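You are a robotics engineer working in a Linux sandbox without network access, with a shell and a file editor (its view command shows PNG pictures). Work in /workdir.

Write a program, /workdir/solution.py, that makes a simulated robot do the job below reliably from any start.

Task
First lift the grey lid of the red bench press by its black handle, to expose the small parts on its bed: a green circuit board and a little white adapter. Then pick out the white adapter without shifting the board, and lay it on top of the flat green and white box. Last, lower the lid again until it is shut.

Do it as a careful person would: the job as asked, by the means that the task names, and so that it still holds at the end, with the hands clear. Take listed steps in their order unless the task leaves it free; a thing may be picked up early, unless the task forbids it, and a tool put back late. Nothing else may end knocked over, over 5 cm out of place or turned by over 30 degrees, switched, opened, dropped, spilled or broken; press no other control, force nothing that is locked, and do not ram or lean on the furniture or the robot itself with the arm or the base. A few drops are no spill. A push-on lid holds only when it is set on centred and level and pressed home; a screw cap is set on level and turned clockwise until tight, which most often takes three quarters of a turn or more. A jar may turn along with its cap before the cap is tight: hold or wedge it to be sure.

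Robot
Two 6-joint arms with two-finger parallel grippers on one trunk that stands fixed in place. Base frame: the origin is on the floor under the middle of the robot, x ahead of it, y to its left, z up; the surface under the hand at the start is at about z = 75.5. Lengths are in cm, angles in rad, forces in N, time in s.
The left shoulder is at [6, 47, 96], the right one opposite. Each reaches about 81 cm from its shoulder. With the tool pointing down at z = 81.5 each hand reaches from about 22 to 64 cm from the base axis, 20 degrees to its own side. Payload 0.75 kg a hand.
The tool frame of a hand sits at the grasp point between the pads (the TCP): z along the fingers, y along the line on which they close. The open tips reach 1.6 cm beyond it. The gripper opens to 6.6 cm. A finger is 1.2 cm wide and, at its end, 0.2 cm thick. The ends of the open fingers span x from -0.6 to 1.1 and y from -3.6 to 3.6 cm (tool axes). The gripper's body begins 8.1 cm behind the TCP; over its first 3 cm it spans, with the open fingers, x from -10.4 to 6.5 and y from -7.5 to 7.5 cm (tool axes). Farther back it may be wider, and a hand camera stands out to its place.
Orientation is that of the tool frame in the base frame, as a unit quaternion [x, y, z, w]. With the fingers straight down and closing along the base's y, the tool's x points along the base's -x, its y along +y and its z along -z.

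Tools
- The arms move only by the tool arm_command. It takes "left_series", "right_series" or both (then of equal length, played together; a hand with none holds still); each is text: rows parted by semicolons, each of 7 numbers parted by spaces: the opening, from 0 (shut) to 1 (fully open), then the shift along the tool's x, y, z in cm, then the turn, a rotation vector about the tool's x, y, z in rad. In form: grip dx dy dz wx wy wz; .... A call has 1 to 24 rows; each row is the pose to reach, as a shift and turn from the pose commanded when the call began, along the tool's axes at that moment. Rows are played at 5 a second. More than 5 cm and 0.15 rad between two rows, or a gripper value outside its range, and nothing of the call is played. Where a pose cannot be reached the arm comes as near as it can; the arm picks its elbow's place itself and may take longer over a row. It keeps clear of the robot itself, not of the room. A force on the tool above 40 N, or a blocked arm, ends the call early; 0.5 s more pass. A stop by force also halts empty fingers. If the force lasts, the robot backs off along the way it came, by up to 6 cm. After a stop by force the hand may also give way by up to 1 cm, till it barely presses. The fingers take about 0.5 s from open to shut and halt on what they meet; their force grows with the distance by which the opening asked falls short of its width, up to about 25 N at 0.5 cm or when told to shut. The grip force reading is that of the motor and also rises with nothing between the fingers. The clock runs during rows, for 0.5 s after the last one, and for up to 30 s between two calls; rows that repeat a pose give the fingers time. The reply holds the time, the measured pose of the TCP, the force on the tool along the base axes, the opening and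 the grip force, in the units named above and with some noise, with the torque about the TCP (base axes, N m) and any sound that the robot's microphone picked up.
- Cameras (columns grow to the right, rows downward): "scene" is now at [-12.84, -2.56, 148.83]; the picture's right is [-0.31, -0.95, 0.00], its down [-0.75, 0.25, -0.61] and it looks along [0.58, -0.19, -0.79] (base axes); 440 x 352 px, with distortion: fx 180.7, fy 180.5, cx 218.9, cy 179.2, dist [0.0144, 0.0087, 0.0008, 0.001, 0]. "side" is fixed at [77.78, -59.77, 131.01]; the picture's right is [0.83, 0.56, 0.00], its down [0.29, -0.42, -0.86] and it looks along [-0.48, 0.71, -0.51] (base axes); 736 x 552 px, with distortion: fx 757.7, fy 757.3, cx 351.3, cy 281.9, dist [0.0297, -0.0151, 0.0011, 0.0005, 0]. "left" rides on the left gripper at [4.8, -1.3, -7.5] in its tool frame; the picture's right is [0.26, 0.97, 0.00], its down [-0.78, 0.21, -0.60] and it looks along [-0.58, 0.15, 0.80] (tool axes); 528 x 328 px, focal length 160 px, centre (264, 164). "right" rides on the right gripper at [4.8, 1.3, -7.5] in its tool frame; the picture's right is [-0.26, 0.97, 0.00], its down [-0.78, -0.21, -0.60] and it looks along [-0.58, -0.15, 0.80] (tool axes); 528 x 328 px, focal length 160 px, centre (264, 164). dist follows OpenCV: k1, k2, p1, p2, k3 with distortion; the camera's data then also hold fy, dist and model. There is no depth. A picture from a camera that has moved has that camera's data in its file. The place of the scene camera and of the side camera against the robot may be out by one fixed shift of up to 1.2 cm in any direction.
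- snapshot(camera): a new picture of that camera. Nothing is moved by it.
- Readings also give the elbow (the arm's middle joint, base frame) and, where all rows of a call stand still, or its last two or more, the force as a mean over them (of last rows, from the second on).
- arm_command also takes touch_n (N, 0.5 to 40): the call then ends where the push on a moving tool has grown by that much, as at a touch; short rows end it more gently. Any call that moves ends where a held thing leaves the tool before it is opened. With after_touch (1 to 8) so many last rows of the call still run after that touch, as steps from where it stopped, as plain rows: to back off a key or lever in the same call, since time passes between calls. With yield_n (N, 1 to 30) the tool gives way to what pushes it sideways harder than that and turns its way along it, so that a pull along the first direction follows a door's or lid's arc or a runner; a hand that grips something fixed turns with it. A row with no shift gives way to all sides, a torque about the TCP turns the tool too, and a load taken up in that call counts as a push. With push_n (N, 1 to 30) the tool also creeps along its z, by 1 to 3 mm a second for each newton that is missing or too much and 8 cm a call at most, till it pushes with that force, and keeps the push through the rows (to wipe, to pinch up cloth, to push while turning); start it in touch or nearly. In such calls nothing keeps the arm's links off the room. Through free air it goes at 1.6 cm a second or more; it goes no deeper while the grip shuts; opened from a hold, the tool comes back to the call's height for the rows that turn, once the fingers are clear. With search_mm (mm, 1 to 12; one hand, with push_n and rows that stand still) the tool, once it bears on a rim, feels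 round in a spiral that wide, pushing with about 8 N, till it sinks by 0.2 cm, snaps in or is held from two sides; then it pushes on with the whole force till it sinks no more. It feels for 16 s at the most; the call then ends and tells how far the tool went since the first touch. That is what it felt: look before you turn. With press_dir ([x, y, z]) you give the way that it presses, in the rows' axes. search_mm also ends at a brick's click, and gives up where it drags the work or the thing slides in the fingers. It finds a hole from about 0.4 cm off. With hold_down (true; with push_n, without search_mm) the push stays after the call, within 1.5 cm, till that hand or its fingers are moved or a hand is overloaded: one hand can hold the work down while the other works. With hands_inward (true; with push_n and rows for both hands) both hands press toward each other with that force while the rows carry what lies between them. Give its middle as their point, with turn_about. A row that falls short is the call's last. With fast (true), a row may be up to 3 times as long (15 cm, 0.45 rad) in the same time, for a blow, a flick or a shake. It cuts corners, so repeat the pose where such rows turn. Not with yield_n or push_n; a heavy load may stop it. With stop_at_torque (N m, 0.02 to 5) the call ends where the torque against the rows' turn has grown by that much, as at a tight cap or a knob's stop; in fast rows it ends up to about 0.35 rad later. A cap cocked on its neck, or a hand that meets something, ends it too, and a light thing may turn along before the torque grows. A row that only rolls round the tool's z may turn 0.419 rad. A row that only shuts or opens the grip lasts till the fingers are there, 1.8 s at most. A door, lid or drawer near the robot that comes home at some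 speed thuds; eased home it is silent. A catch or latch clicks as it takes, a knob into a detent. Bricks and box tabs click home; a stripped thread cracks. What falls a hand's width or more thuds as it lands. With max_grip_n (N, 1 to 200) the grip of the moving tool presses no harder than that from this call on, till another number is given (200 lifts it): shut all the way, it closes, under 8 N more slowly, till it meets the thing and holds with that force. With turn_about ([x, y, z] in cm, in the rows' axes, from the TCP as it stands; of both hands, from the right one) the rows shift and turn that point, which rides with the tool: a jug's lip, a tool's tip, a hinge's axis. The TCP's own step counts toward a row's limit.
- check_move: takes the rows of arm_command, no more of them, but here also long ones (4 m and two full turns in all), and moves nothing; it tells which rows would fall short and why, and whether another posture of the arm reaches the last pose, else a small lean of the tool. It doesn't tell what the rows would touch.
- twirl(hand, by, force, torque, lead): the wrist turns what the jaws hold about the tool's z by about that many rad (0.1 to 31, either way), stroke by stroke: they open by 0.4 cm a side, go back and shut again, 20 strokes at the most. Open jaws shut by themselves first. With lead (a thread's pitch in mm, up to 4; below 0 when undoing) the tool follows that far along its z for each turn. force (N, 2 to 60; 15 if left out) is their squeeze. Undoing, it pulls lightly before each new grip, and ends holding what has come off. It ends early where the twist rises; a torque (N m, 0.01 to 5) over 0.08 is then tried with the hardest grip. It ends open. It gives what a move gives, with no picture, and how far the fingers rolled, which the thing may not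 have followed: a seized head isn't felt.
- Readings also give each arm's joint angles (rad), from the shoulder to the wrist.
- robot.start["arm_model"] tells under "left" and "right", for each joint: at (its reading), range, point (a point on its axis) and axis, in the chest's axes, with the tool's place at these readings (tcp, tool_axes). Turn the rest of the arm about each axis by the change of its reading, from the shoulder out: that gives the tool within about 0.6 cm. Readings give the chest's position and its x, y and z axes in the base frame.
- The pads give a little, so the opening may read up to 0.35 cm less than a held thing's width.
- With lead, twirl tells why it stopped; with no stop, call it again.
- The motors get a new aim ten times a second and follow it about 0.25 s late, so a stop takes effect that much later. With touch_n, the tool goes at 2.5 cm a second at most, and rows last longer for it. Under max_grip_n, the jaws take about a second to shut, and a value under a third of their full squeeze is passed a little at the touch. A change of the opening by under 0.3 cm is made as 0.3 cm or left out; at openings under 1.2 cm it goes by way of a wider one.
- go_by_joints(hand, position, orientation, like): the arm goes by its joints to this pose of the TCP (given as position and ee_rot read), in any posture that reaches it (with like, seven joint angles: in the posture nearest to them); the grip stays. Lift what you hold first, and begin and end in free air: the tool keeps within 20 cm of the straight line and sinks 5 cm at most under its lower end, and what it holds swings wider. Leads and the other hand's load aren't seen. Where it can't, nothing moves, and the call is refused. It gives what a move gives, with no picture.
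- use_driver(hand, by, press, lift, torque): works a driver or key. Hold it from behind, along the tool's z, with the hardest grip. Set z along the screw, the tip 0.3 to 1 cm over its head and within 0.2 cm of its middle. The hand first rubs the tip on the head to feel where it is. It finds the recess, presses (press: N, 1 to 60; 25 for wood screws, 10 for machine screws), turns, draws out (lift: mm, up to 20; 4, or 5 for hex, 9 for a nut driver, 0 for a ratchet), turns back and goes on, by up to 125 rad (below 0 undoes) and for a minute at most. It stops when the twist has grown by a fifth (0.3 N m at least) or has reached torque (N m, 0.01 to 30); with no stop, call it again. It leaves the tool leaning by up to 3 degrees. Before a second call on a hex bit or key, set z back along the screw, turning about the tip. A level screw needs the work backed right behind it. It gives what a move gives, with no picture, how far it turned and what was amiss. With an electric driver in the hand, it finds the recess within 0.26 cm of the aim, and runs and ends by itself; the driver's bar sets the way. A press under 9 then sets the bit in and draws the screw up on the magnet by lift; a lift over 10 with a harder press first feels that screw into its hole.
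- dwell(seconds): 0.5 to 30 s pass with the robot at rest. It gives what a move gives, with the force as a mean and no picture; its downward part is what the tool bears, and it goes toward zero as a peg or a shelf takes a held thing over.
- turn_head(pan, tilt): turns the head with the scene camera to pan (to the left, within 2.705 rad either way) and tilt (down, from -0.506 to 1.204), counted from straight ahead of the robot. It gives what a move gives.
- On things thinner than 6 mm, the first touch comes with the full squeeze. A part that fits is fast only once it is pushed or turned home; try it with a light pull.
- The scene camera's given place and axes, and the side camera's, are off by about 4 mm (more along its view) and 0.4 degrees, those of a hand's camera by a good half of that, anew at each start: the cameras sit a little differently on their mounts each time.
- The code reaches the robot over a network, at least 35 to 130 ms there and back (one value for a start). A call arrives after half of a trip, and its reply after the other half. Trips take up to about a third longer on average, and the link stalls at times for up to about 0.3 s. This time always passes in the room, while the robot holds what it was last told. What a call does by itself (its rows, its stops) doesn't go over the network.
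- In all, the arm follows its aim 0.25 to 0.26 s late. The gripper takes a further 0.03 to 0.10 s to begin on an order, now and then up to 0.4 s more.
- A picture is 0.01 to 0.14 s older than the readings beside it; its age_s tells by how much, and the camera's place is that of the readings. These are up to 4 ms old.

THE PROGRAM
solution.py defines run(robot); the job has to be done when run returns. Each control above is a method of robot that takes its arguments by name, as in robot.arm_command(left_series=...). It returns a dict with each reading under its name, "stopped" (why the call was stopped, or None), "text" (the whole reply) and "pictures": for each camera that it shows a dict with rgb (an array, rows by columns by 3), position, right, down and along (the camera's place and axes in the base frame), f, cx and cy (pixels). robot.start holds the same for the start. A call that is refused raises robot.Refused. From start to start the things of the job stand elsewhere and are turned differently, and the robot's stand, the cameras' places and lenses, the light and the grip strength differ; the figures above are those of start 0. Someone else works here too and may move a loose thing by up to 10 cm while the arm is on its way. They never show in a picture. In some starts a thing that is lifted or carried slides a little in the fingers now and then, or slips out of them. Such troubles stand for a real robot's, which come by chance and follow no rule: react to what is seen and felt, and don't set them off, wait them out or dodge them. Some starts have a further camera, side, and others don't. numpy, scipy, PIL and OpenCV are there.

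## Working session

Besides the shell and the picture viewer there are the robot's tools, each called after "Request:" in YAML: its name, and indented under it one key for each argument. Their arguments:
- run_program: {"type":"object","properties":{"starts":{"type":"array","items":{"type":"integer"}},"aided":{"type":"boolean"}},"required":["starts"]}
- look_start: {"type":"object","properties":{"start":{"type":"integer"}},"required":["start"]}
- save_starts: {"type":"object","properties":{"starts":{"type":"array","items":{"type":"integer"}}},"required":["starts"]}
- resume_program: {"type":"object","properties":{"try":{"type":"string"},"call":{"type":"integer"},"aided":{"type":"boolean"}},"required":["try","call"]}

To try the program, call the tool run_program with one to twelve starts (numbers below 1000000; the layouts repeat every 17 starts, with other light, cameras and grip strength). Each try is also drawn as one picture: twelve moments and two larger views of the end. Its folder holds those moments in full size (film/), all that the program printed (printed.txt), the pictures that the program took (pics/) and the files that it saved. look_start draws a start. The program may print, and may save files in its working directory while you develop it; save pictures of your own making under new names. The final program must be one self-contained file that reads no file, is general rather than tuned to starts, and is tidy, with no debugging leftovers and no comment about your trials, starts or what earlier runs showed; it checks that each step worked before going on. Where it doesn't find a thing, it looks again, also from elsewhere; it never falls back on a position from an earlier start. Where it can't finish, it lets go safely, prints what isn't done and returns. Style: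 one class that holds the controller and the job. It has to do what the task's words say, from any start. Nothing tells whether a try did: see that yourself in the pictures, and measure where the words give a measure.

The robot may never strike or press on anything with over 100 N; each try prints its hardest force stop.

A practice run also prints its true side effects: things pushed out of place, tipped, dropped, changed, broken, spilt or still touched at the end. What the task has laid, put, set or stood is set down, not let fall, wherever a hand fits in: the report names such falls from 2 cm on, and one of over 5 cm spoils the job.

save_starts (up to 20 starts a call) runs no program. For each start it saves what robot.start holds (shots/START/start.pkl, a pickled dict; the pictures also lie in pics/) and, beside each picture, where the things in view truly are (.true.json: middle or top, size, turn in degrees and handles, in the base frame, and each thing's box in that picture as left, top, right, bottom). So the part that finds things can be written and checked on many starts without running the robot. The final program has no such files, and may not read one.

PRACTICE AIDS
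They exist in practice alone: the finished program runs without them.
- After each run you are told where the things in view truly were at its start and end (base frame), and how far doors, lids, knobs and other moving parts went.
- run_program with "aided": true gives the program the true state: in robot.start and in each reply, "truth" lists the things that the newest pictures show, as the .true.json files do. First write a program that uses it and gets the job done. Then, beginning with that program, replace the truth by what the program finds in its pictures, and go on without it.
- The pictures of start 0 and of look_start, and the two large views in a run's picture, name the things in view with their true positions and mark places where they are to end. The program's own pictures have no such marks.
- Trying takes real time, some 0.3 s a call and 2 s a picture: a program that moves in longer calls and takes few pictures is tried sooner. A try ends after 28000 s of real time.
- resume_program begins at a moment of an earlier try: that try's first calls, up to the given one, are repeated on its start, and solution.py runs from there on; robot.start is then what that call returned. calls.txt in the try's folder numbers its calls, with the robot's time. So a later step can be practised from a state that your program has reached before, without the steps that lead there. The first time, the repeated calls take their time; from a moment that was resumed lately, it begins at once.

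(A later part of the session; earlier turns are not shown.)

```bash
cd /workdir && wc -l job.py && sed -n 1,420p job.py
```

```text
1176 job.py
"""Open the bench press, lay the white adapter on the green and white box, and shut the press.

Lengths are in cm and angles in rad. A pose is a pair (position, axes as columns). The press frame has
its origin in the middle of the hinge, x towards the back of the press, y along the hinge and z up.

The arm's readings are off by several degrees, so the press serves as a gauge: its edges are fitted in
the hand camera's pictures, and these fits teach the program where the hand truly is.
"""
from itertools import product
from types import SimpleNamespace

import cv2
import numpy as np
from scipy.spatial.transform import Rotation

X, Y, Z = np.eye(3)
DEG = np.pi / 180


def unit(v):
    return v / np.linalg.norm(v, axis=-1, keepdims=True)


def wrap(angle, period):
    return (angle + period / 2) % period - period / 2


def turn(vector):
    return cv2.Rodrigues(np.asarray(vector, float))[0]


def turn_of(matrix):
    return Rotation.from_matrix(matrix).as_rotvec()


def chain(a, b):
    return a[0] + a[1] @ b[0], a[1] @ b[1]


def inverse(a):
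    return -a[0] @ a[1], a[1].T


def shifted(pose, by):
    return pose[0] + by[:3], turn(by[3:6]) @ pose[1]


def offset(pose, origin):
    return np.r_[pose[0] - origin[0], turn_of(pose[1] @ origin[1].T)]


class Unfinished(Exception):
    """The job cannot go on."""


class PressJob:
    # The press, as boxes (low corner, high corner, material) and the middle line of its bow handle.
    WOOD, RED, DARK, GREY, BLACK, SHADED = range(6)
    COLOURS = np.array([(150, 120, 85), (135, 55, 50), (45, 45, 48), (150, 150, 152), (25, 25, 25), (80, 78, 72)], float)
    DESK_Z, BED_Z = -3.7, -1.76
    BASE_PARTS = [((-10.21, -10, -2.94), (0.68, 10, -1.93), RED),
                  ((-9.67, -9.05, -1.93), (-1.0, 9.05, BED_Z), DARK),
                  ((-0.69, 9.06, -1.93), (0.81, 9.9, 0.57), RED),
                  ((-0.69, -9.9, -1.93), (0.81, -9.06, 0.57), RED),
                  ((-11.48, -9.6, -3.65), (-10.21, -4.55, -2.03), DARK)]
    LID_PARTS = [((-2.3, -8.71, -0.46), (0.44, 8.71, 0.49), GREY),
                 ((-9.54, -4.7, -0.46), (-2.3, 4.7, 0.49), GREY),
                 ((-9.54, 6.34, -0.46), (-2.3, 8.71, 0.49), GREY),
                 ((-9.54, -8.71, -0.46), (-2.3, -6.34, 0.49), GREY),
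                 ((-8.08, -4.7, -1.04), (-2.58, 4.7, -0.46), DARK),
                 ((-8.08, 6.34, -1.04), (-2.58, 7.52, -0.46), DARK),
                 ((-8.08, -7.52, -1.04), (-2.58, -6.34, -0.46), DARK)]
    BAR, BAR_RADIUS = np.array([-8.27, 0, 3.73]), 0.48
    BOW = np.array([(-8.27, s * y, z) for s in (1, -1)
                    for y, z in [(4.01, 0.49), (4.01, 2.6), (3.86, 3.16), (3.45, 3.58), (2.88, 3.73)][::s]])
    STRIP, STRIP_WIDTH = np.array([-8.1, 7.52, -0.05]), 2.4
    SHUT, UPRIGHT, OPEN = -0.03, 1.55, 1.92

    # The loose things (length, width, height), the desk's height and the front edge of the robot's deck.
    ADAPTER, BOARD, BOX = np.array([(2.5, 1.0, 0.6), (6.2, 4.2, 0.2), (11, 7.5, 1.8)])
    DESK, DECK_X, DECK_Z = 75.5, 18.0, 84.0
    CARRY_HEIGHT = DESK + 3.8

    # Pinching the adapter across or end to end: its width, the span it may take up, and the play on each side.
    PINCH_SIZES, FINGER_PLAY = ((1.0, 1.0), (2.8, 3.4)), 0.7

    # The fingers in the tool frame, y counted outwards from the pad: a hull, and the outlines of the tips.
    FINGER = np.array([(0.9, 0, 1.7), (-0.5, 0, 1.7), (0.9, 0.4, 1.7), (-2.2, 0, -6.2), (2.9, 0.3, -5),
                       (2.9, 2.6, -5), (1.5, 1.6, -2.5), (2.7, 2.6, -6.6), (-2.2, 2.6, -6.2), (2.7, 0.3, -6.6)])
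    TIP_OUTLINES = np.array([[(1.3, 0.7, -0.4), (0.8, 0.1, 1.66), (-0.13, 0, 1.46), (-1.08, 0, -3)],
                             [(1.34, 0.7, -0.4), (0.85, 0, 1.65), (-0.19, 0, 1.64), (-0.56, 0, -3)]])
    TIP = np.array([0.3, 0, 1.55])
    BODY = np.array([(-10.4, -7.5, -40), (6.5, 7.5, -8.1)])
    FULL_GAP = 6.6

    JOINTS = [0, 1, 3, 4, 5, 6]
    SHOULDER, ELBOW, WRIST = 1, 2, 4
    JOINT_PLAY = np.array([0.002, 0.008, 0.007, 0.004, 0.004, 0.005])

    def __init__(self, robot):
        self.robot = robot
        self.random = np.random.default_rng(0)
        self.arms = {hand: self.make_arm(hand) for hand in ("left", "right")}
        self.arm = self.arms["right"]
        self.press = self.box = self.board = self.adapter = self.pinch = None
        self.lid = self.SHUT

    # ---------------------------------------------------------------- kinematics

    def make_arm(self, hand):
        start = self.robot.start
        model = start["arm_model"][hand]
        chest = np.array(start["chest position"]), np.array(start["chest axes"]).T
        tool = np.array(model["tcp"]), Rotation.from_matrix(np.array(model["tool_axes"]).T).as_matrix()
        read = np.array(start[hand + "_position"]), Rotation.from_quat(start[hand + "_ee_rot"]).as_matrix()
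        mount = chain(inverse(read), self.camera_pose(start["pictures"][hand]))
        rest = np.array(model["at"])[self.JOINTS]
        return SimpleNamespace(
            hand=hand, side=1 if hand == "right" else -1, rest=rest, tool=chain(chest, tool),
            limits=np.array(model["range"])[self.JOINTS].T,
            points=np.array(model["point"])[self.JOINTS] @ chest[1].T + chest[0],
            axes=unit(np.array(model["axis"])[self.JOINTS]) @ chest[1].T,
            q=rest.copy(), aim=rest.copy(), command=rest.copy(), peak=rest.copy(), heading=np.zeros(6),
            trim=np.zeros(6), sag=0.035, travel=0.0, mount=mount, eye=mount, fixes=[],
            opening=self.FULL_GAP, gap=start[hand + "_finger_gap"])

    def forward(self, q):
        """The tool's pose as it would be read at these joint angles, and its Jacobian."""
        arm, link = self.arm, (np.zeros(3), np.eye(3))
        points, axes = np.empty((6, 3)), np.empty((6, 3))
        for i, (point, axis, angle) in enumerate(zip(arm.points, arm.axes, q - arm.rest)):
            points[i], axes[i] = link[0] + link[1] @ point, link[1] @ axis
            spin = turn(axis * angle)
            link = chain(link, (point - spin @ point, spin))
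        pose = chain(link, arm.tool)
        return pose, np.hstack([np.cross(axes, pose[0] - points), axes]).T

    def solve(self, pose, q):
        """Joint angles near q at which the tool is read at this pose, or None."""
        weights = np.array([1, 1, 1, 20, 20, 20])
        for _ in range(40):
            reached, jacobian = self.forward(q)
            miss, jacobian = offset(pose, reached) * weights, jacobian * weights[:, None]
            if np.linalg.norm(miss) < 0.005:
                return q
            step = np.linalg.solve(jacobian.T @ jacobian + 0.1 * np.eye(6), jacobian.T @ miss)
            q = np.clip(q + step * min(1, 0.4 / np.abs(step).max()), *self.arm.limits)
        return None

    def joints_for(self, pose, q=None):
        """Joint angles that truly bring the tool to this pose, or None."""
        q = self.arm.q if q is None else q
        for _ in range(2):
            error = self.reading_error(q)[0]
            q = self.solve(shifted(pose, -error), q)
            if q is None:
                return None
        return q

    def true_pose(self, q=None):
        q = self.arm.q if q is None else q
        return shifted(self.forward(q)[0], self.reading_error(q)[0])

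    # ---------------------------------------------------------------- how far the readings are off

    def error_sources(self, q):
        """How each lasting source of error (joint zeros, tool, place of the press) moves the tool."""
        (position, axes), jacobian = self.forward(q)
        middle = position if self.press is None else self.press[0]
        place = np.zeros((6, 4))
        place[:3, :3] = 1.5 * np.eye(3)
        place[:, 3] = 0.05 * np.r_[np.cross(Z, position - middle), Z]
        tool = np.kron(np.diag([0.3, 0.01]), axes)
        return SimpleNamespace(q=q, travel=self.arm.travel, jacobian=jacobian,
                               lasting=np.hstack([jacobian * [0.01, 0.01, 0.015, 0.05, 0.05, 0.07], tool, place]))

    @staticmethod
    def error_covariance(a, b):
        nearness = np.exp(-0.5 * np.sum((a.q - b.q) ** 2) / 0.5 ** 2)
        freshness = np.exp(-abs(a.travel - b.travel) / 0.5)
        slack = np.array([0.001, 0.002, 0.002, 0.006, 0.006, 0.004])
        return (a.lasting @ b.lasting.T + nearness * np.diag([0.15] * 3 + [0.006] * 3) ** 2
                + freshness * (a.jacobian * slack) @ (b.jacobian * slack).T)

    def reading_error(self, q):
        """Mean and covariance of the true tool pose's offset from the read one (Gaussian process)."""
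        arm, here = self.arm, self.error_sources(q)
        covariance = self.error_covariance(here, here)
        if not arm.fixes:
            return np.zeros(6), covariance
        link = np.hstack([self.error_covariance(here, fix) for fix in arm.fixes])
        gain = link @ arm.precision
        return gain @ np.concatenate([fix.error for fix in arm.fixes]), covariance - gain @ link.T

    def add_fix(self, view, tool, covariance):
        arm, fix = self.arm, self.error_sources(view.q)
        fix.error = offset(tool, self.forward(view.q)[0])
        fix.noise = covariance + np.diag([0.04] * 3 + [0.003] * 3) ** 2
        arm.fixes.append(fix)
        arm.precision = np.linalg.inv(np.block([[self.error_covariance(a, b) + (a is b) * a.noise
                                                 for b in arm.fixes] for a in arm.fixes]))

    # ---------------------------------------------------------------- moving

    def lag(self, q, heading):
        """How far each joint comes to rest from its command, after moving in this direction."""
        lag = -heading * self.JOINT_PLAY
        if heading[self.SHOULDER] < 0:
            lag[self.SHOULDER] = self.arm.sag * self.lever(q)
        return lag

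    def lever(self, q):
        return np.linalg.norm((self.forward(q)[0][0] - self.arm.points[self.SHOULDER])[:2]) / 60

    def lead(self, aim):
        """The joint command that takes up the joints' friction on the way to this aim."""
        arm = self.arm
        moved = aim - arm.peak
        going = (moved * arm.heading > 0) | (np.abs(moved) > 0.003)
        arm.heading = np.where(going, np.sign(moved), arm.heading)
        arm.peak = np.where(going, aim, arm.peak)
        arm.aim = aim
        return aim - self.lag(aim, arm.heading)

    def between(self, start, end, pace):
        """Even steps in joint space, none of which moves the tool by much more than pace."""
        for count in range(1, 400):
            steps = [start + (end - start) * k / count for k in range(count + 1)]
            poses = [self.forward(q)[0] for q in steps]
            moves = np.array([offset(a, b) for a, b in zip(poses, poses[1:])]).reshape(-1, 2, 3)
            if (np.linalg.norm(moves, axis=2).max(axis=0) <= (pace, min(0.14, pace / 15))).all():
                return steps[1:]
        raise Unfinished("the arm has no smooth way to its next pose")

    def play(self, aims, pace=4.0, hold=0, **options):
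        """Send the arm through these joint angles. Returns why it was stopped, or None."""
        arm, rows = self.arm, []
        last = arm.command
        for goal in aims:
            for aim in self.between(arm.aim, goal, pace):
                command = self.lead(aim)
                rows += self.between(last, command, 4.8)
                last = command
        rows += [last] * hold
        for first in range(0, len(rows), 24):
            origin, text = inverse(self.forward(arm.command)[0]), []
            for q in rows[first:first + 24]:
                position, axes = chain(origin, self.forward(q)[0])
                text.append(" ".join(f"{n:.5f}" for n in (arm.opening / self.FULL_GAP, *position, *turn_of(axes))))
                arm.command = q
            reply = self.robot.arm_command(**{arm.hand + "_series": ";".join(text)}, **options)
            self.read(reply)
            if reply["stopped"]:
                arm.aim, arm.peak, arm.command = arm.q.copy(), arm.q.copy(), arm.q.copy()
                arm.heading, arm.trim = np.zeros(6), np.zeros(6)
                return reply["stopped"]
        return None

    def read(self, reply):
        arm = self.arm
        q = np.array(reply[arm.hand + "_joint angles"])[self.JOINTS]
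        arm.travel += np.abs(q - arm.q).max()
        arm.q, arm.gap = q, reply[arm.hand + "_finger_gap"]

    def move(self, *poses, pace=4.0, **options):
        """Move through true poses of the tool. Returns why the arm was stopped, or None.

        At far reach the joints' friction alone can trip the force limit, so such a stop is followed by
        a new and brisker attempt, as long as the arm gains ground.
        """
        arm, aims = self.arm, []
        q = arm.q
        for pose in poses:
            q = self.joints_for(pose, q)
            if q is None:
                raise Unfinished("a pose is out of the arm's reach")
            aims.append(q)
        arm.trim = arm.trim * np.exp(-np.abs(q - arm.q).max() / 0.3)
        for attempt in range(6):
            before = arm.q
            stopped = self.play([aim + arm.trim for aim in aims], pace, **options)
            if not stopped or "force" not in stopped or attempt and np.abs(arm.q - before).max() < 0.015:
                break
            passed = np.argmin([np.abs(aim - arm.q).max() for aim in aims])
            aims, pace = aims[min(passed + 1, len(aims) - 1):], max(pace, 2.0)
        return stopped

    def travel(self, *poses, pace=4.0):
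        """Move through free air, and learn from it how much the shoulder sags when it lifts."""
        arm, before = self.arm, self.arm.q
        stopped = self.move(*poses, pace=pace)
        if not stopped and arm.heading[self.SHOULDER] < 0 and arm.q[self.SHOULDER] < before[self.SHOULDER] - 0.015:
            arm.sag += 0.6 * (np.clip((arm.q - arm.command)[self.SHOULDER] / self.lever(arm.q), 0.01, 0.08) - arm.sag)
        return stopped

    def settle(self, pose, within=0.15, tries=4):
        """Correct the arm until its readings put the tool at this place. Returns the miss."""
        arm = self.arm
        for attempt in range(tries + 1):
            miss = offset(pose, self.true_pose())
            if np.linalg.norm(miss[:3]) < within or attempt == tries:
                return np.linalg.norm(miss[:3])
            weights = np.array([1, 1, 1, 4, 4, 4])
            jacobian = self.forward(arm.q)[1] * weights[:, None]
            damping = np.full(6, 10.0)
            for _ in range(2):
                step = np.linalg.solve(jacobian.T @ jacobian + np.diag(damping), jacobian.T @ (miss * weights))
                if step[self.SHOULDER] * arm.heading[self.SHOULDER] < 0 and abs(step[self.SHOULDER]) < 0.01:
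                    damping[self.SHOULDER] = 1e7
            arm.trim = arm.trim + step
            self.play([arm.aim + step], pace=2.0, hold=1)

    def raise_shoulder(self, angle, pace):
        """Lift the arm about its shoulder. With the elbow opening a little, their frictions cancel in the force."""
        aim = self.arm.aim.copy()
        aim[[self.SHOULDER, self.ELBOW]] -= angle, 0.012
        self.play([aim], pace)

    def set_fingers(self, opening, hold=3, **options):
        self.arm.opening = opening
        return self.play([], hold=hold, **options)

    # ---------------------------------------------------------------- cameras

    @staticmethod
    def camera_pose(picture):
        axes = np.column_stack([picture["right"], picture["down"], picture["along"]])
        return np.array(picture["position"], float), Rotation.from_matrix(axes).as_matrix()

    def make_view(self, picture):
        image = picture["rgb"].astype(np.float32)
        return SimpleNamespace(image=image, pose=self.camera_pose(picture), hidden=np.zeros(image.shape[:2], bool),
                               focus=np.array([picture["f"], picture.get("fy", picture["f"])]),
                               centre=np.array([picture["cx"], picture["cy"]]) - 0.5, dist=picture.get("dist"))

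    def scene_view(self):
        return self.make_view(self.robot.snapshot(camera="scene")["pictures"]["scene"])

    def hand_view(self):
        """A picture of the hand's camera, with its true pose as far as known and the fingers masked."""
        arm = self.arm
        view = self.make_view(self.robot.snapshot(camera=arm.hand)["pictures"][arm.hand])
        q = self.solve(chain(view.pose, inverse(arm.mount)), arm.q)
        view.q = arm.q = arm.q if q is None else q
        view.pose = chain(self.true_pose(), arm.eye)
        hidden = view.hidden.astype(np.uint8)
        for side in (1, -1):
            corners = self.project(view, (self.FINGER + Y * arm.gap / 2) * (1, side, 1), arm.eye)
            cv2.fillConvexPoly(hidden, cv2.convexHull(np.clip(corners, -3000, 3000).astype(np.int32)), 1)
        hidden[-28:] = 1
        view.hidden = cv2.dilate(hidden, np.ones((5, 5), np.uint8)) > 0
        return view

    @staticmethod
    def project(view, points, camera=None):
        position, axes = view.pose if camera is None else camera
        local = (points - position) @ axes
        xy = local[..., :2] / np.maximum(local[..., 2:], 0.05)
        if view.dist is not None:
            k1, k2, p1, p2, k3 = view.dist
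            xy = np.clip(xy, -3, 3)
            r = (xy ** 2).sum(-1, keepdims=True)
            xy = xy * (1 + r * (k1 + r * (k2 + r * k3)) + 2 * (xy @ (p2, p1))[..., None]) + r * (p2, p1)
        return xy * view.focus + view.centre

    @staticmethod
    def sample(image, pixels, smooth=cv2.INTER_LINEAR):
        pixels = np.clip(pixels, -9, 9999).astype(np.float32)
        return cv2.remap(image, pixels[..., 0], pixels[..., 1], smooth)

    def in_sight(self, view, pixels, margin=3):
        height, width = view.hidden.shape
        inside = ((pixels > margin) & (pixels < (width - 1 - margin, height - 1 - margin))).all(-1)
        inside[inside] = ~view.hidden[pixels[inside][:, 1].astype(int), pixels[inside][:, 0].astype(int)]
        return inside

    # ---------------------------------------------------------------- fitting edges

    def edge_normals(self, view, points, tangents, camera):
        pixels = self.project(view, points, camera)
        along = unit(self.project(view, points + 0.02 * tangents, camera) - pixels + 1e-12)
        return pixels, along[:, ::-1] * (-1, 1)

    def find_edges(self, view, edges, reach):
        """For each expected edge point: how far along its normal the picture has that edge, and a weight."""
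        steps = np.arange(-reach - 1, reach + 1.01, 0.5)
        profile = 0
        for aside in (-1, 0, 1):
            pixels = edges.pixels + aside * edges.normals[:, ::-1] * (-1, 1)
            colours = self.sample(view.image, pixels[:, None] + steps[:, None] * edges.normals[:, None], cv2.INTER_CUBIC)
            profile = profile + (colours * edges.contrast[:, None]).sum(2) / 3
        slope = profile[:, 2:] - profile[:, :-2]
        before, here, after = slope[:, :-2], slope[:, 1:-1], slope[:, 2:]
        score = ((here >= before) & (here > after)) * np.sqrt(here.clip(0)) * np.exp(-0.5 * (steps[2:-2] / reach) ** 2)
        best = np.arange(len(score)), score.argmax(1)
        weights = (score[best] > 0) * np.clip((here[best] - 3) / 15, 0, 1)
        fraction = 0.25 * (before - after)[best] / np.minimum(before - 2 * here + after, -1e-6)[best]
        return np.where(weights > 0, steps[2:-2][best[1]] + fraction, 0), weights

    def fit_edges(self, view, expect, guess, prior, reaches):
        """Robust fit of model parameters with a zero-mean prior.

        expect(x) gives the edges to be seen; their pixels_at(x) tells where they go with the parameters.
        """
        x, stiffness = np.array(guess, float), np.linalg.inv(prior)
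        for reach in reaches:
            edges = expect(x)
            if len(edges.pixels) < 12:
                return None
            misses, weights = self.find_edges(view, edges, reach)
            jacobian = np.column_stack([((edges.pixels_at(x + 1e-4 * e) - edges.pixels) * edges.normals).sum(1) / 1e-4
                                        for e in np.eye(len(x))])
            step = np.zeros(len(x))
            for i in range(8):
                trust = weights / (1 + ((misses - jacobian @ step) / max(reach * 0.7 ** i, 0.6)) ** 2) ** 2 / 2
                information = jacobian.T @ (jacobian * trust[:, None])
                step = np.linalg.solve(information + stiffness, jacobian.T @ (trust * misses) - stiffness @ x)
            x = x + step
        matched = (np.abs(misses - jacobian @ step) < 0.8) & (weights > 0.2)
        return SimpleNamespace(x=x, information=information, quality=matched.mean(), matched=matched, edges=edges)
```

```bash
cd /workdir && sed -n 420,800p job.py
```

```text
        return SimpleNamespace(x=x, information=information, quality=matched.mean(), matched=matched, edges=edges)

    def calibrate_eye(self, view):
        """Find how the camera sits on the hand from the outlines of the open fingertips."""
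        arm, points, tangents = self.arm, [], []
        for side, outline in zip((-arm.side, arm.side), self.TIP_OUTLINES):
            corners = (outline + Y * arm.gap / 2) * (1, side, 1)
            for a, b, count in zip(corners, corners[1:], (14, 6, 14)):
                points += list(np.linspace(0.85 * a + 0.15 * b, 0.15 * a + 0.85 * b, count))
                tangents += [unit(b - a) * side] * count
        points, tangents = np.array(points), np.array(tangents)

        def expect(x):
            pixels, normals = self.edge_normals(view, points, tangents, shifted(arm.mount, x))
            return SimpleNamespace(pixels=pixels, normals=normals, contrast=unit(np.ones_like(points)),
                                   pixels_at=lambda y: self.project(view, points, shifted(arm.mount, y)))

        fit = self.fit_edges(view, expect, np.zeros(6), np.diag([0.25] * 3 + [0.004] * 3) ** 2, (9, 6, 4, 2, 2))
        if fit.quality > 0.6:
            arm.eye = shifted(arm.mount, fit.x)
        return fit.quality > 0.6

    # ---------------------------------------------------------------- seeing the press

    def cast(self, origin, rays, lid):
        """Distance to the press and its rough colour along rays given in its frame."""
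        distance = np.full(len(rays), np.inf)
        material, upward = np.full(len(rays), self.WOOD), np.ones(len(rays))
        swing = turn(Y * lid)
        for parts, axes in ((self.BASE_PARTS, np.eye(3)), (self.LID_PARTS, swing)):
            start, local = origin @ axes, rays @ axes + 1e-12
            for low, high, kind in parts:
                to_low, to_high = (low - start) / local, (high - start) / local
                entries = np.minimum(to_low, to_high)
                entry, face = entries.max(1), entries.argmax(1)
                hit = (entry < np.maximum(to_low, to_high).min(1)) & (entry > 0) & (entry < distance)
                distance[hit], material[hit] = entry[hit], kind
                upward[hit] = -axes[2, face[hit]] * np.sign(local[hit, face[hit]])
                material[hit & (kind == self.GREY) & (face == 2) & (local[:, 2] > 0)] = self.SHADED
        bow = self.BOW @ swing.T - origin
        for a, b in zip(bow, bow[1:]):
            along = unit(b - a)
            cosine = rays @ along
            run = np.clip((cosine * (rays @ a) - along @ a) / (1 + 1e-9 - cosine ** 2), 0, np.linalg.norm(b - a))
            nearest = a + run[:, None] * along
            depth = (nearest * rays).sum(1)
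            hit = ((nearest ** 2).sum(1) - depth ** 2 < self.BAR_RADIUS ** 2) & (depth > 0) & (depth - 0.5 < distance)
            distance[hit], material[hit], upward[hit] = depth[hit] - self.BAR_RADIUS, self.BLACK, 1
        return distance, self.COLOURS[material] * (0.55 + 0.45 * upward[:, None])

    @staticmethod
    def box_edges(low, high):
        corners = [np.where(bits, high, low) for bits in np.ndindex(2, 2, 2)]
        return [(corners[i], corners[i | bit]) for bit in (1, 2, 4) for i in range(8) if not i & bit]

    @staticmethod
    def dots(lines, spacing):
        """Points along lines, their directions and the numbers of their lines."""
        starts, ends = np.array(lines).transpose(1, 0, 2)
        counts = np.maximum((np.linalg.norm(ends - starts, axis=1) / spacing).astype(int), 1)
        line = np.repeat(np.arange(len(lines)), counts)
        share = np.concatenate([(np.arange(n) + 0.5) / n for n in counts])[:, None]
        return starts[line] + share * (ends - starts)[line], unit(ends - starts)[line], line

    def press_edges(self, view, camera, lid):
        """The press's edge points that stand out for a camera whose pose is given in the press frame."""
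        swing = turn(Y * lid)
        fixed = [line for low, high, _ in self.BASE_PARTS for line in self.box_edges(low, high)]
        swinging = [line for low, high, _ in self.LID_PARTS for line in self.box_edges(low, high)]
        for a, b in zip(self.BOW, self.BOW[1:]):
            across = unit(np.cross(b - a, camera[0] @ swing - a)) * self.BAR_RADIUS
            swinging += [(a + across, b + across), (a - across, b - across)]
        points, tangents, line = self.dots(fixed + [(swing @ a, swing @ b) for a, b in swinging], 0.3)
        keep = self.in_sight(view, self.project(view, points, camera))
        points, tangents, on_lid = points[keep], tangents[keep], line[keep] >= len(fixed)
        pixels, normals = self.edge_normals(view, points, tangents, camera)
        sight = points - camera[0]
        aside = unit(np.cross(sight, tangents) + 1e-12)
        aside /= ((self.project(view, points + 0.02 * aside, camera) - pixels) * normals).sum(1, keepdims=True) / 0.02
        rays = unit(np.vstack([sight + pixel * aside for pixel in (-2.2, -0.15, 0.15, 2.2)]))
        distance, colours = self.cast(camera[0], rays, lid)
        distance, colours = distance.reshape(4, -1), colours.reshape(4, -1, 3)
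        steps = np.linalg.norm(np.diff(colours, axis=0), axis=2)
        keep = ((distance[1:3].min(0) > np.linalg.norm(sight, axis=1) - 0.7)
                & (steps[1] > 30) & (steps[0] < 10) & (steps[2] < 10))
        return SimpleNamespace(points=points[keep], on_lid=on_lid[keep], pixels=pixels[keep], normals=normals[keep],
                               contrast=unit((colours[2] - colours[1])[keep]))

    def fit_press(self, view, lid, spread):
        """Fit the hand's true pose and the lid's angle, which is about lid, to a hand view."""
        tool, to_press = self.true_pose(view.q), inverse(self.press)
        prior = np.diag([0.05] * 3 + [0.003] * 3 + [spread]) ** 2
        prior[:6, :6] += 2 * self.reading_error(view.q)[1]

        def camera(x):
            return chain(to_press, chain(shifted(tool, x), self.arm.eye))

        def expect(x):
            edges = self.press_edges(view, camera(x), lid + x[6])
            edges.pixels_at = lambda y: self.project(
                view, np.where(edges.on_lid[:, None], edges.points @ turn(Y * (x[6] - y[6])), edges.points), camera(y))
            return edges

        best = None
        for guess in self.promising_guesses(view, expect, prior):
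            fit = self.fit_edges(view, expect, guess, prior, (6, 4, 3, 2, 2))
            if fit and fit.matched.sum() > 50:
                fit.tool, fit.lid = shifted(tool, fit.x), lid + fit.x[6]
                fit.lid_seen = fit.matched[fit.edges.on_lid].sum() / max(fit.edges.on_lid.sum(), 30)
                fit.score = fit.quality + 0.3 * fit.lid_seen - 0.003 * fit.x @ np.linalg.solve(prior, fit.x)
                best = fit if best is None or fit.score > best.score else best
        return best

    def see_press(self, view, *lids, spread=0.03):
        """Learn the hand's true pose from a view, and which of these angles the lid is near. True if seen."""
        fits = [fit for fit in (self.fit_press(view, lid, spread) for lid in lids) if fit]
        fit = max(fits, key=lambda f: f.score, default=None)
        self.last_fit = fit  # dev
        if fit is None or fit.quality < (0.48 if self.arm.fixes else 0.6):
            return False
        covariance = np.linalg.inv(fit.information + np.diag(1 / np.array([3] * 3 + [0.2] * 3 + [spread]) ** 2))
        self.add_fix(view, fit.tool, covariance[:6, :6])
        self.lid, view.pose = fit.lid, chain(fit.tool, self.arm.eye)
        return True

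    def look(self, *lids, spread=0.03):
        return self.see_press(self.hand_view(), *(lids or [self.lid]), spread=spread)

    def promising_guesses(self, view, expect, prior, count=4):
        """Draw parameters from the prior and keep those that lay the edges on the picture's gradients."""
        edges, guesses = expect(np.zeros(len(prior))), [np.zeros(len(prior))]
        if len(edges.pixels) < 12:
            return guesses
        root, some = np.linalg.cholesky(prior), slice(None, None, 1 + len(edges.pixels) // 200)
        spread = np.median(np.sqrt(sum((edges.pixels_at(column) - edges.pixels) ** 2 for column in root.T).sum(1)))
        if spread < 3:
            return guesses
        smooth = cv2.GaussianBlur(view.image, (0, 0), 2.0)
        slopes = [cv2.Sobel(smooth, -1, dx, 1 - dx) / 8 for dx in (1, 0)]
        scale = ~view.hidden[..., None] / (np.sqrt((slopes[0] ** 2 + slopes[1] ** 2).sum(2, keepdims=True)) + 4)
        slopes = [(slope * scale).astype(np.float32) for slope in slopes]

        def scores(draws):
            pixels = np.array([edges.pixels_at(x)[some] for x in draws])
            across = sum(self.sample(slope, pixels) * edges.normals[some, i, None] for i, slope in enumerate(slopes))
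            return (across * edges.contrast[some]).sum(2).mean(1)

        draws = self.random.normal(size=(int(min(spread * 120, 3000)), len(prior))) @ root.T
        draws = draws[np.argsort(-scores(draws))[:20]]
        for width in (0.3, 0.15, 0.08):
            tries = draws[:, None] + self.random.normal(size=(len(draws), 40, len(prior))) @ root.T * width
            tries[:, 0] = draws
            marks = scores(tries.reshape(-1, len(prior))).reshape(len(draws), -1)
            draws = tries[np.arange(len(draws)), marks.argmax(1)][np.argsort(-marks.max(1))][:max(len(draws) // 2, count)]
        return guesses + list(draws)

    def press_candidates(self, view):
        """Poses of the press on the desk that match a scene view's colours, the best first."""
        features = np.dstack([view.image.mean(2), 2.5 * (view.image[..., 0] - view.image[..., 1]),
                              2.5 * (view.image[..., 1] - view.image[..., 2])])
        features = cv2.GaussianBlur(features, (0, 0), 0.5)
        grid = np.stack(np.meshgrid(np.arange(-11.5, 4, 0.8), np.arange(-10, 10.1, 0.8), [0.0]), -1).reshape(-1, 3)
        found = []

        def match(middle, yaw, shifts):
            axes = turn(Z * yaw)
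            origin = (view.pose[0] - middle) @ axes
            rays = unit(grid - origin)
            distance, colours = self.cast(origin, rays, self.lid)
            distance = np.minimum(distance, (self.DESK_Z - origin[2]) / rays[:, 2])
            model = np.column_stack([colours.mean(1), -2.5 * np.diff(colours, axis=1)])
            points = (origin + rays * distance[:, None]) @ axes.T + middle
            seen = self.sample(features, self.project(view, points + shifts[:, None]))
            model, seen = model - model.mean(0), seen - seen.mean(1, keepdims=True)
            score = (seen * model).sum((1, 2)) / np.sqrt((model ** 2).sum() * ((seen ** 2).sum((1, 2)) + 1e4))
            return score.max(), middle + shifts[score.argmax()], yaw

        def square(half, step):
            line = np.arange(-half, half + 0.01, step)
            return np.stack(np.meshgrid(line, line, [0.0]), -1).reshape(-1, 3)

        for x in (42, 56, 70):
            for y in range(-42, 43, 14):
                found.append(max((match(np.array([x, y, self.DESK - self.DESK_Z]), yaw, square(7, 1))
                                  for yaw in np.arange(-48, 49, 12) * DEG), key=lambda m: m[0]))
        found = [max((match(middle, yaw + twist, square(1.2, 0.3)) for twist in np.arange(-8, 9, 2) * DEG),
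                     key=lambda m: m[0]) for _, middle, yaw in sorted(found, key=lambda m: -m[0])[:4]]
        return [(middle, turn(Z * yaw)) for score, middle, yaw in sorted(found, key=lambda m: -m[0]) if score > 0.3]

    # ---------------------------------------------------------------- seeing the box and the adapter

    def top_view(self, view, middle, half, step):
        """A level square of points round a middle, their colours in a view, and which of them it shows."""
        line = np.arange(-half, half + step / 2, step)
        points = np.stack(np.meshgrid(line, line, [0.0]), -1)[:, :, 0] + middle
        pixels, (eye, axes) = self.project(view, points), view.pose
        at_deck = eye[0] + (points[..., 0] - eye[0]) * (eye[2] - self.DECK_Z) / (eye[2] - middle[2])
        seen = (self.in_sight(view, pixels) & ((points - eye) @ axes[:, 2] > 1)
                & (np.minimum(at_deck, points[..., 0]) > self.DECK_X + 0.5))
        return points, self.sample(view.image, pixels), seen

    @staticmethod
    def best_rectangle(points, inside, around, size, rim, weight):
        """Score and pose of the rectangle whose inside stands out most from each of its four sides."""
        step = points[0, 1, 0] - points[0, 0, 0]
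        count = int((np.hypot(*size[:2]) / 2 + 1.5 * rim) / step) + 1
        grid = np.dstack(np.meshgrid(*[np.arange(-count, count + 1) * step] * 2))
        half, found = size[:2] / 2, []

        def mean_over(evidence, offsets, extent):
            kernel = np.clip((extent - np.abs(offsets)) / step + 0.5, 0, 1).prod(2)
            return cv2.filter2D(evidence.astype(np.float32), -1, kernel / kernel.sum(), borderType=cv2.BORDER_REPLICATE)

        yaws = np.arange(0, 180, 6) * DEG
        for yaw in yaws:
            local = grid @ turn(Z * yaw)[:2, :2]
            sides = np.array([mean_over(around, local - way * (half + rim), np.where(way, rim / 2, half))
                              for way in np.array([(1, 0), (-1, 0), (0, 1), (0, -1)])])
            found.append((mean_over(inside, local, half) - 0.8 * sides.max(0) - 0.2 * sides.mean(0)) * weight)
        scores = np.reshape(found, (len(yaws), -1))
        best = scores.max(0).argmax()
        votes = (scores[:, best] - 0.7 * scores.max()).clip(0)
        return scores.max(), (points.reshape(-1, 3)[best], turn(Z * np.angle(votes @ np.exp(2j * yaws)) / 2))

    def see_box(self, view, middle, half):
        """Find the box's top near a middle, greener or whiter than the wood, its x to the white end. True if seen."""
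        points, colours, seen = self.top_view(view, np.r_[middle[:2], self.DESK + self.BOX[2]], half, 0.3)
        bare = seen & (colours[..., 0] > 1.1 * colours[..., 2]) & (colours[..., 0] > np.maximum(colours[..., 1], 40))
        if bare.sum() < 200:
            return False
        red, green, blue = np.log((colours + 3) / np.median(colours[bare], axis=0)).transpose(2, 0, 1)
        evidence = np.maximum(1.4 * green - red - 0.26, np.minimum(blue - red - 0.2, green + 0.05))
        evidence = np.clip(evidence / 0.1, -1, 1)
        seen &= green > -0.6
        likely = np.where(((points - self.press[0]) @ self.press[1])[..., 0] < -11, 1, 0.2)
        near = 1 - 0.1 * np.linalg.norm(points[..., :2] - middle[:2], axis=2) / half
        score, (place, axes) = self.best_rectangle(points, np.minimum(evidence, likely) * seen,
                                                   np.where(seen, evidence, -0.7), self.BOX, 1.5, near)
        self.last_score = score  # dev
        if score < 1:
            return False
        local = ((points - place) @ axes)[..., :2]
        ends = seen & (np.abs(local) < self.BOX[:2] / 2).all(-1) & (np.abs(local[..., 0]) > 2)
        white_ahead = np.sign(local[ends][:, 0]) @ (0.3 - (green - red > 0.4)[ends]) > 0
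        self.box = place, axes if white_ahead else axes @ turn(Z * np.pi)
        return True

    def see_board(self, view):
        """Find the circuit board on the bed: it is greener or brighter than the bed."""
        points, colours, seen = self.top_view(view, self.bed_middle() + Z * self.BOARD[2], 10, 0.15)
        seen &= self.over_bed(points)
        self.board = None
        if seen.sum() > 200:
            red, green, _ = np.log((colours + 10) / (np.median(colours[seen], axis=0) + 10)).transpose(2, 0, 1)
            evidence = np.where(seen, np.clip(np.maximum(green - red - 0.15, green - 0.5) / 0.1, -1, 1), -1)
            score, pose = self.best_rectangle(points, evidence, evidence, self.BOARD, 0.3, 1)
            self.last_score = score  # dev
            self.board = pose if score > 0.8 else None

    @staticmethod
    def over(points, pose, size, margin):
        """Which points lie over the rectangle of this pose (which may be unknown) and size."""
        if pose is None:
            return np.zeros(points.shape[:-1], bool)
        return (np.abs((points - pose[0]) @ pose[1])[..., :2] < np.array(size[:2]) / 2 + margin).all(-1)

    def bed_middle(self):
        return self.press[0] + self.press[1] @ (-5.5, 0, self.BED_Z)

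    def over_bed(self, points):
        return self.over(points, (self.bed_middle(), self.press[1]), (9, 19.4), 0)

    def over_box(self, points, margin=0.0):
        return self.over(points, self.box, self.BOX, margin)

    def over_press(self, points, margin):
        return np.any([self.over(points, chain(self.press, (np.add(low, high) / 2, np.eye(3))), np.subtract(high, low), margin)
                       for low, high, _ in self.BASE_PARTS], axis=0)

    def lying_on(self, support, points, eye):
        """Which points lie on this support, and neither on the board nor, for this eye, behind something."""
        if support == "box":
            return self.over_box(points)
        if support == "bed":
            return self.over_bed(points) & ~self.over(points, self.board, self.BOARD, 0.1)
        above = points + (eye - points) * 1.5 / (eye[2] - self.DESK)
        covered = self.over_press(points, 0.3) | self.over_press(above, 1) | self.over_box(points, 0.3) | self.over_box(above, 1)
        return (((points - self.press[0]) @ self.press[1])[..., 0] < -8) & ~covered

    def see_adapter(self, view, middle, radius):
        """Find the adapter near a middle, as a small solid white oblong, and what it lies on. True if seen."""
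        found = []
        for support, height, least in (("bed", self.bed_middle()[2], 0.64),
                                       ("box", self.DESK + self.BOX[2], 0.62), ("desk", self.DESK, 0.34)):
            points, colours, seen = self.top_view(view, np.r_[middle[:2], height + self.ADAPTER[2] / 2], radius + 2, 0.1)
            allowed = (seen & self.lying_on(support, points, view.pose[0])
                       & (np.linalg.norm((points - middle)[..., :2], axis=2) < radius))
            if allowed.sum() > 100:
                levels = np.log(colours + 10)
                white = cv2.morphologyEx(levels.min(2), cv2.MORPH_OPEN, cv2.getStructuringElement(cv2.MORPH_ELLIPSE, (7, 7)))
                white, blue = (shade - np.median(shade[allowed]) for shade in (white, levels[..., 2] - levels[..., 0]))
                around = np.where(seen, np.maximum(white, blue if support == "desk" else white), 0.5)
                score, (place, axes) = self.best_rectangle(points, white * seen, around, self.ADAPTER, 0.5, allowed)
                found.append(SimpleNamespace(foot=np.r_[place[:2], height], yaw=np.arctan2(axes[1, 0], axes[0, 0]),
                                             on=support, score=score / least))
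        self.last_found = found  # dev
        best = max(found, key=lambda adapter: adapter.score, default=None)
        if best is None or best.score < 1:
            return False
        self.adapter = best
        return True

    # ---------------------------------------------------------------- poses of the hand

    @staticmethod
    def tool_pose(point, along, closing, at):
        """The pose that lays the tool's point at on a point, the fingers pointing and closing as given."""
        closing = unit(closing - along * (along @ closing))
        axes = np.column_stack([np.cross(closing, along), closing, along])
        return point - axes @ at, axes

    def lookout(self, lean):
        along = turn(-Y * lean) @ -Z
        return chain(self.press, self.tool_pose(np.array([-5.0, 0, 0]), along, Y, np.array([2.3, 0, 17])))

    def handle_pose(self, lid, lean, depth):
        """Fingers across the handle's bar, their tips so deep beyond its middle."""
        side, forward, tilt = self.arm.side, turn(-Y * lean), min(0.3 + 0.5 * lean, 0.49)
        along = forward @ (0, side * np.sin(tilt), -np.cos(tilt))
        bar = turn(Y * lid) @ self.BAR - 1.2 * side * Y
        return chain(self.press, self.tool_pose(bar, along, -side * forward @ X, self.TIP - Z * depth))

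    def bar_in_hand(self):
        """The lid's angle and the depth of the grip, if the bar lies between the fingers."""
        position, axes = chain(inverse(self.press), self.true_pose())
        tip, along = (position + axes @ self.TIP) * (1, 0, 1), axes[:, 2] * (1, 0, 1)
        depth = np.roots([along @ along, -2 * tip @ along, tip @ tip - self.BAR @ self.BAR]).real.max()
        bar = tip - depth * along
        return np.arctan2(np.cross(self.BAR, bar)[1], self.BAR @ bar), depth

    def strip_pose(self, lid, lean, depth=0.3):
        """Fingers on both sides of the lid's outer strip, which can swivel between them."""
        lean += (50 * DEG - lean) * np.clip(1 - lid / (80 * DEG), 0, 1)
        strip = turn(Y * lid) @ (self.STRIP * (1, -self.arm.side, 1))
        return chain(self.press, self.tool_pose(strip, turn(-Y * lean) @ -Z, Y, self.TIP - Z * depth))

    @staticmethod
    def arc(start, end):
        return np.linspace(start, end, int(abs(end - start) / (7 * DEG)) + 2)[1:]

    def ease(self, poses):
        """How well the arm does at these poses: below 0 its elbow or wrist is nearly straight."""
        q, worst = self.arm.q, np.inf
        for pose in poses:
            q = self.joints_for(pose, q)
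            if q is None:
                return -np.inf
            worst = min(worst, q[self.ELBOW] - 0.75, q[self.WRIST] - 0.28, np.min(np.abs(q - self.arm.limits)) - 0.1)
        return worst

    def choose(self, options, poses_of, enough=0.05):
        """The first option whose poses the arm takes with ease, or else the easiest."""
        best, best_ease = None, -0.3
        for option in options:
            ease = self.ease(poses_of(option))
            if ease > enough:
                return option
            if ease > best_ease:
                best, best_ease = option, ease
        if best is None:
            raise Unfinished("the arm does not reach that far")
        return best

    def pinch_pose(self, foot, heading, lean):
        """Fingers on both sides of an adapter that lies here, their lowest corners just above its support."""
        axes = turn(Z * heading) @ turn(-Y * lean)
        tip = foot + turn(Z * heading) @ (0.2, 0, 0.08 + 0.5 * abs(np.sin(lean)))
        return self.tool_pose(tip, axes @ -Z, axes @ Y, self.TIP)

    @staticmethod
    def raised(pose, by):
```

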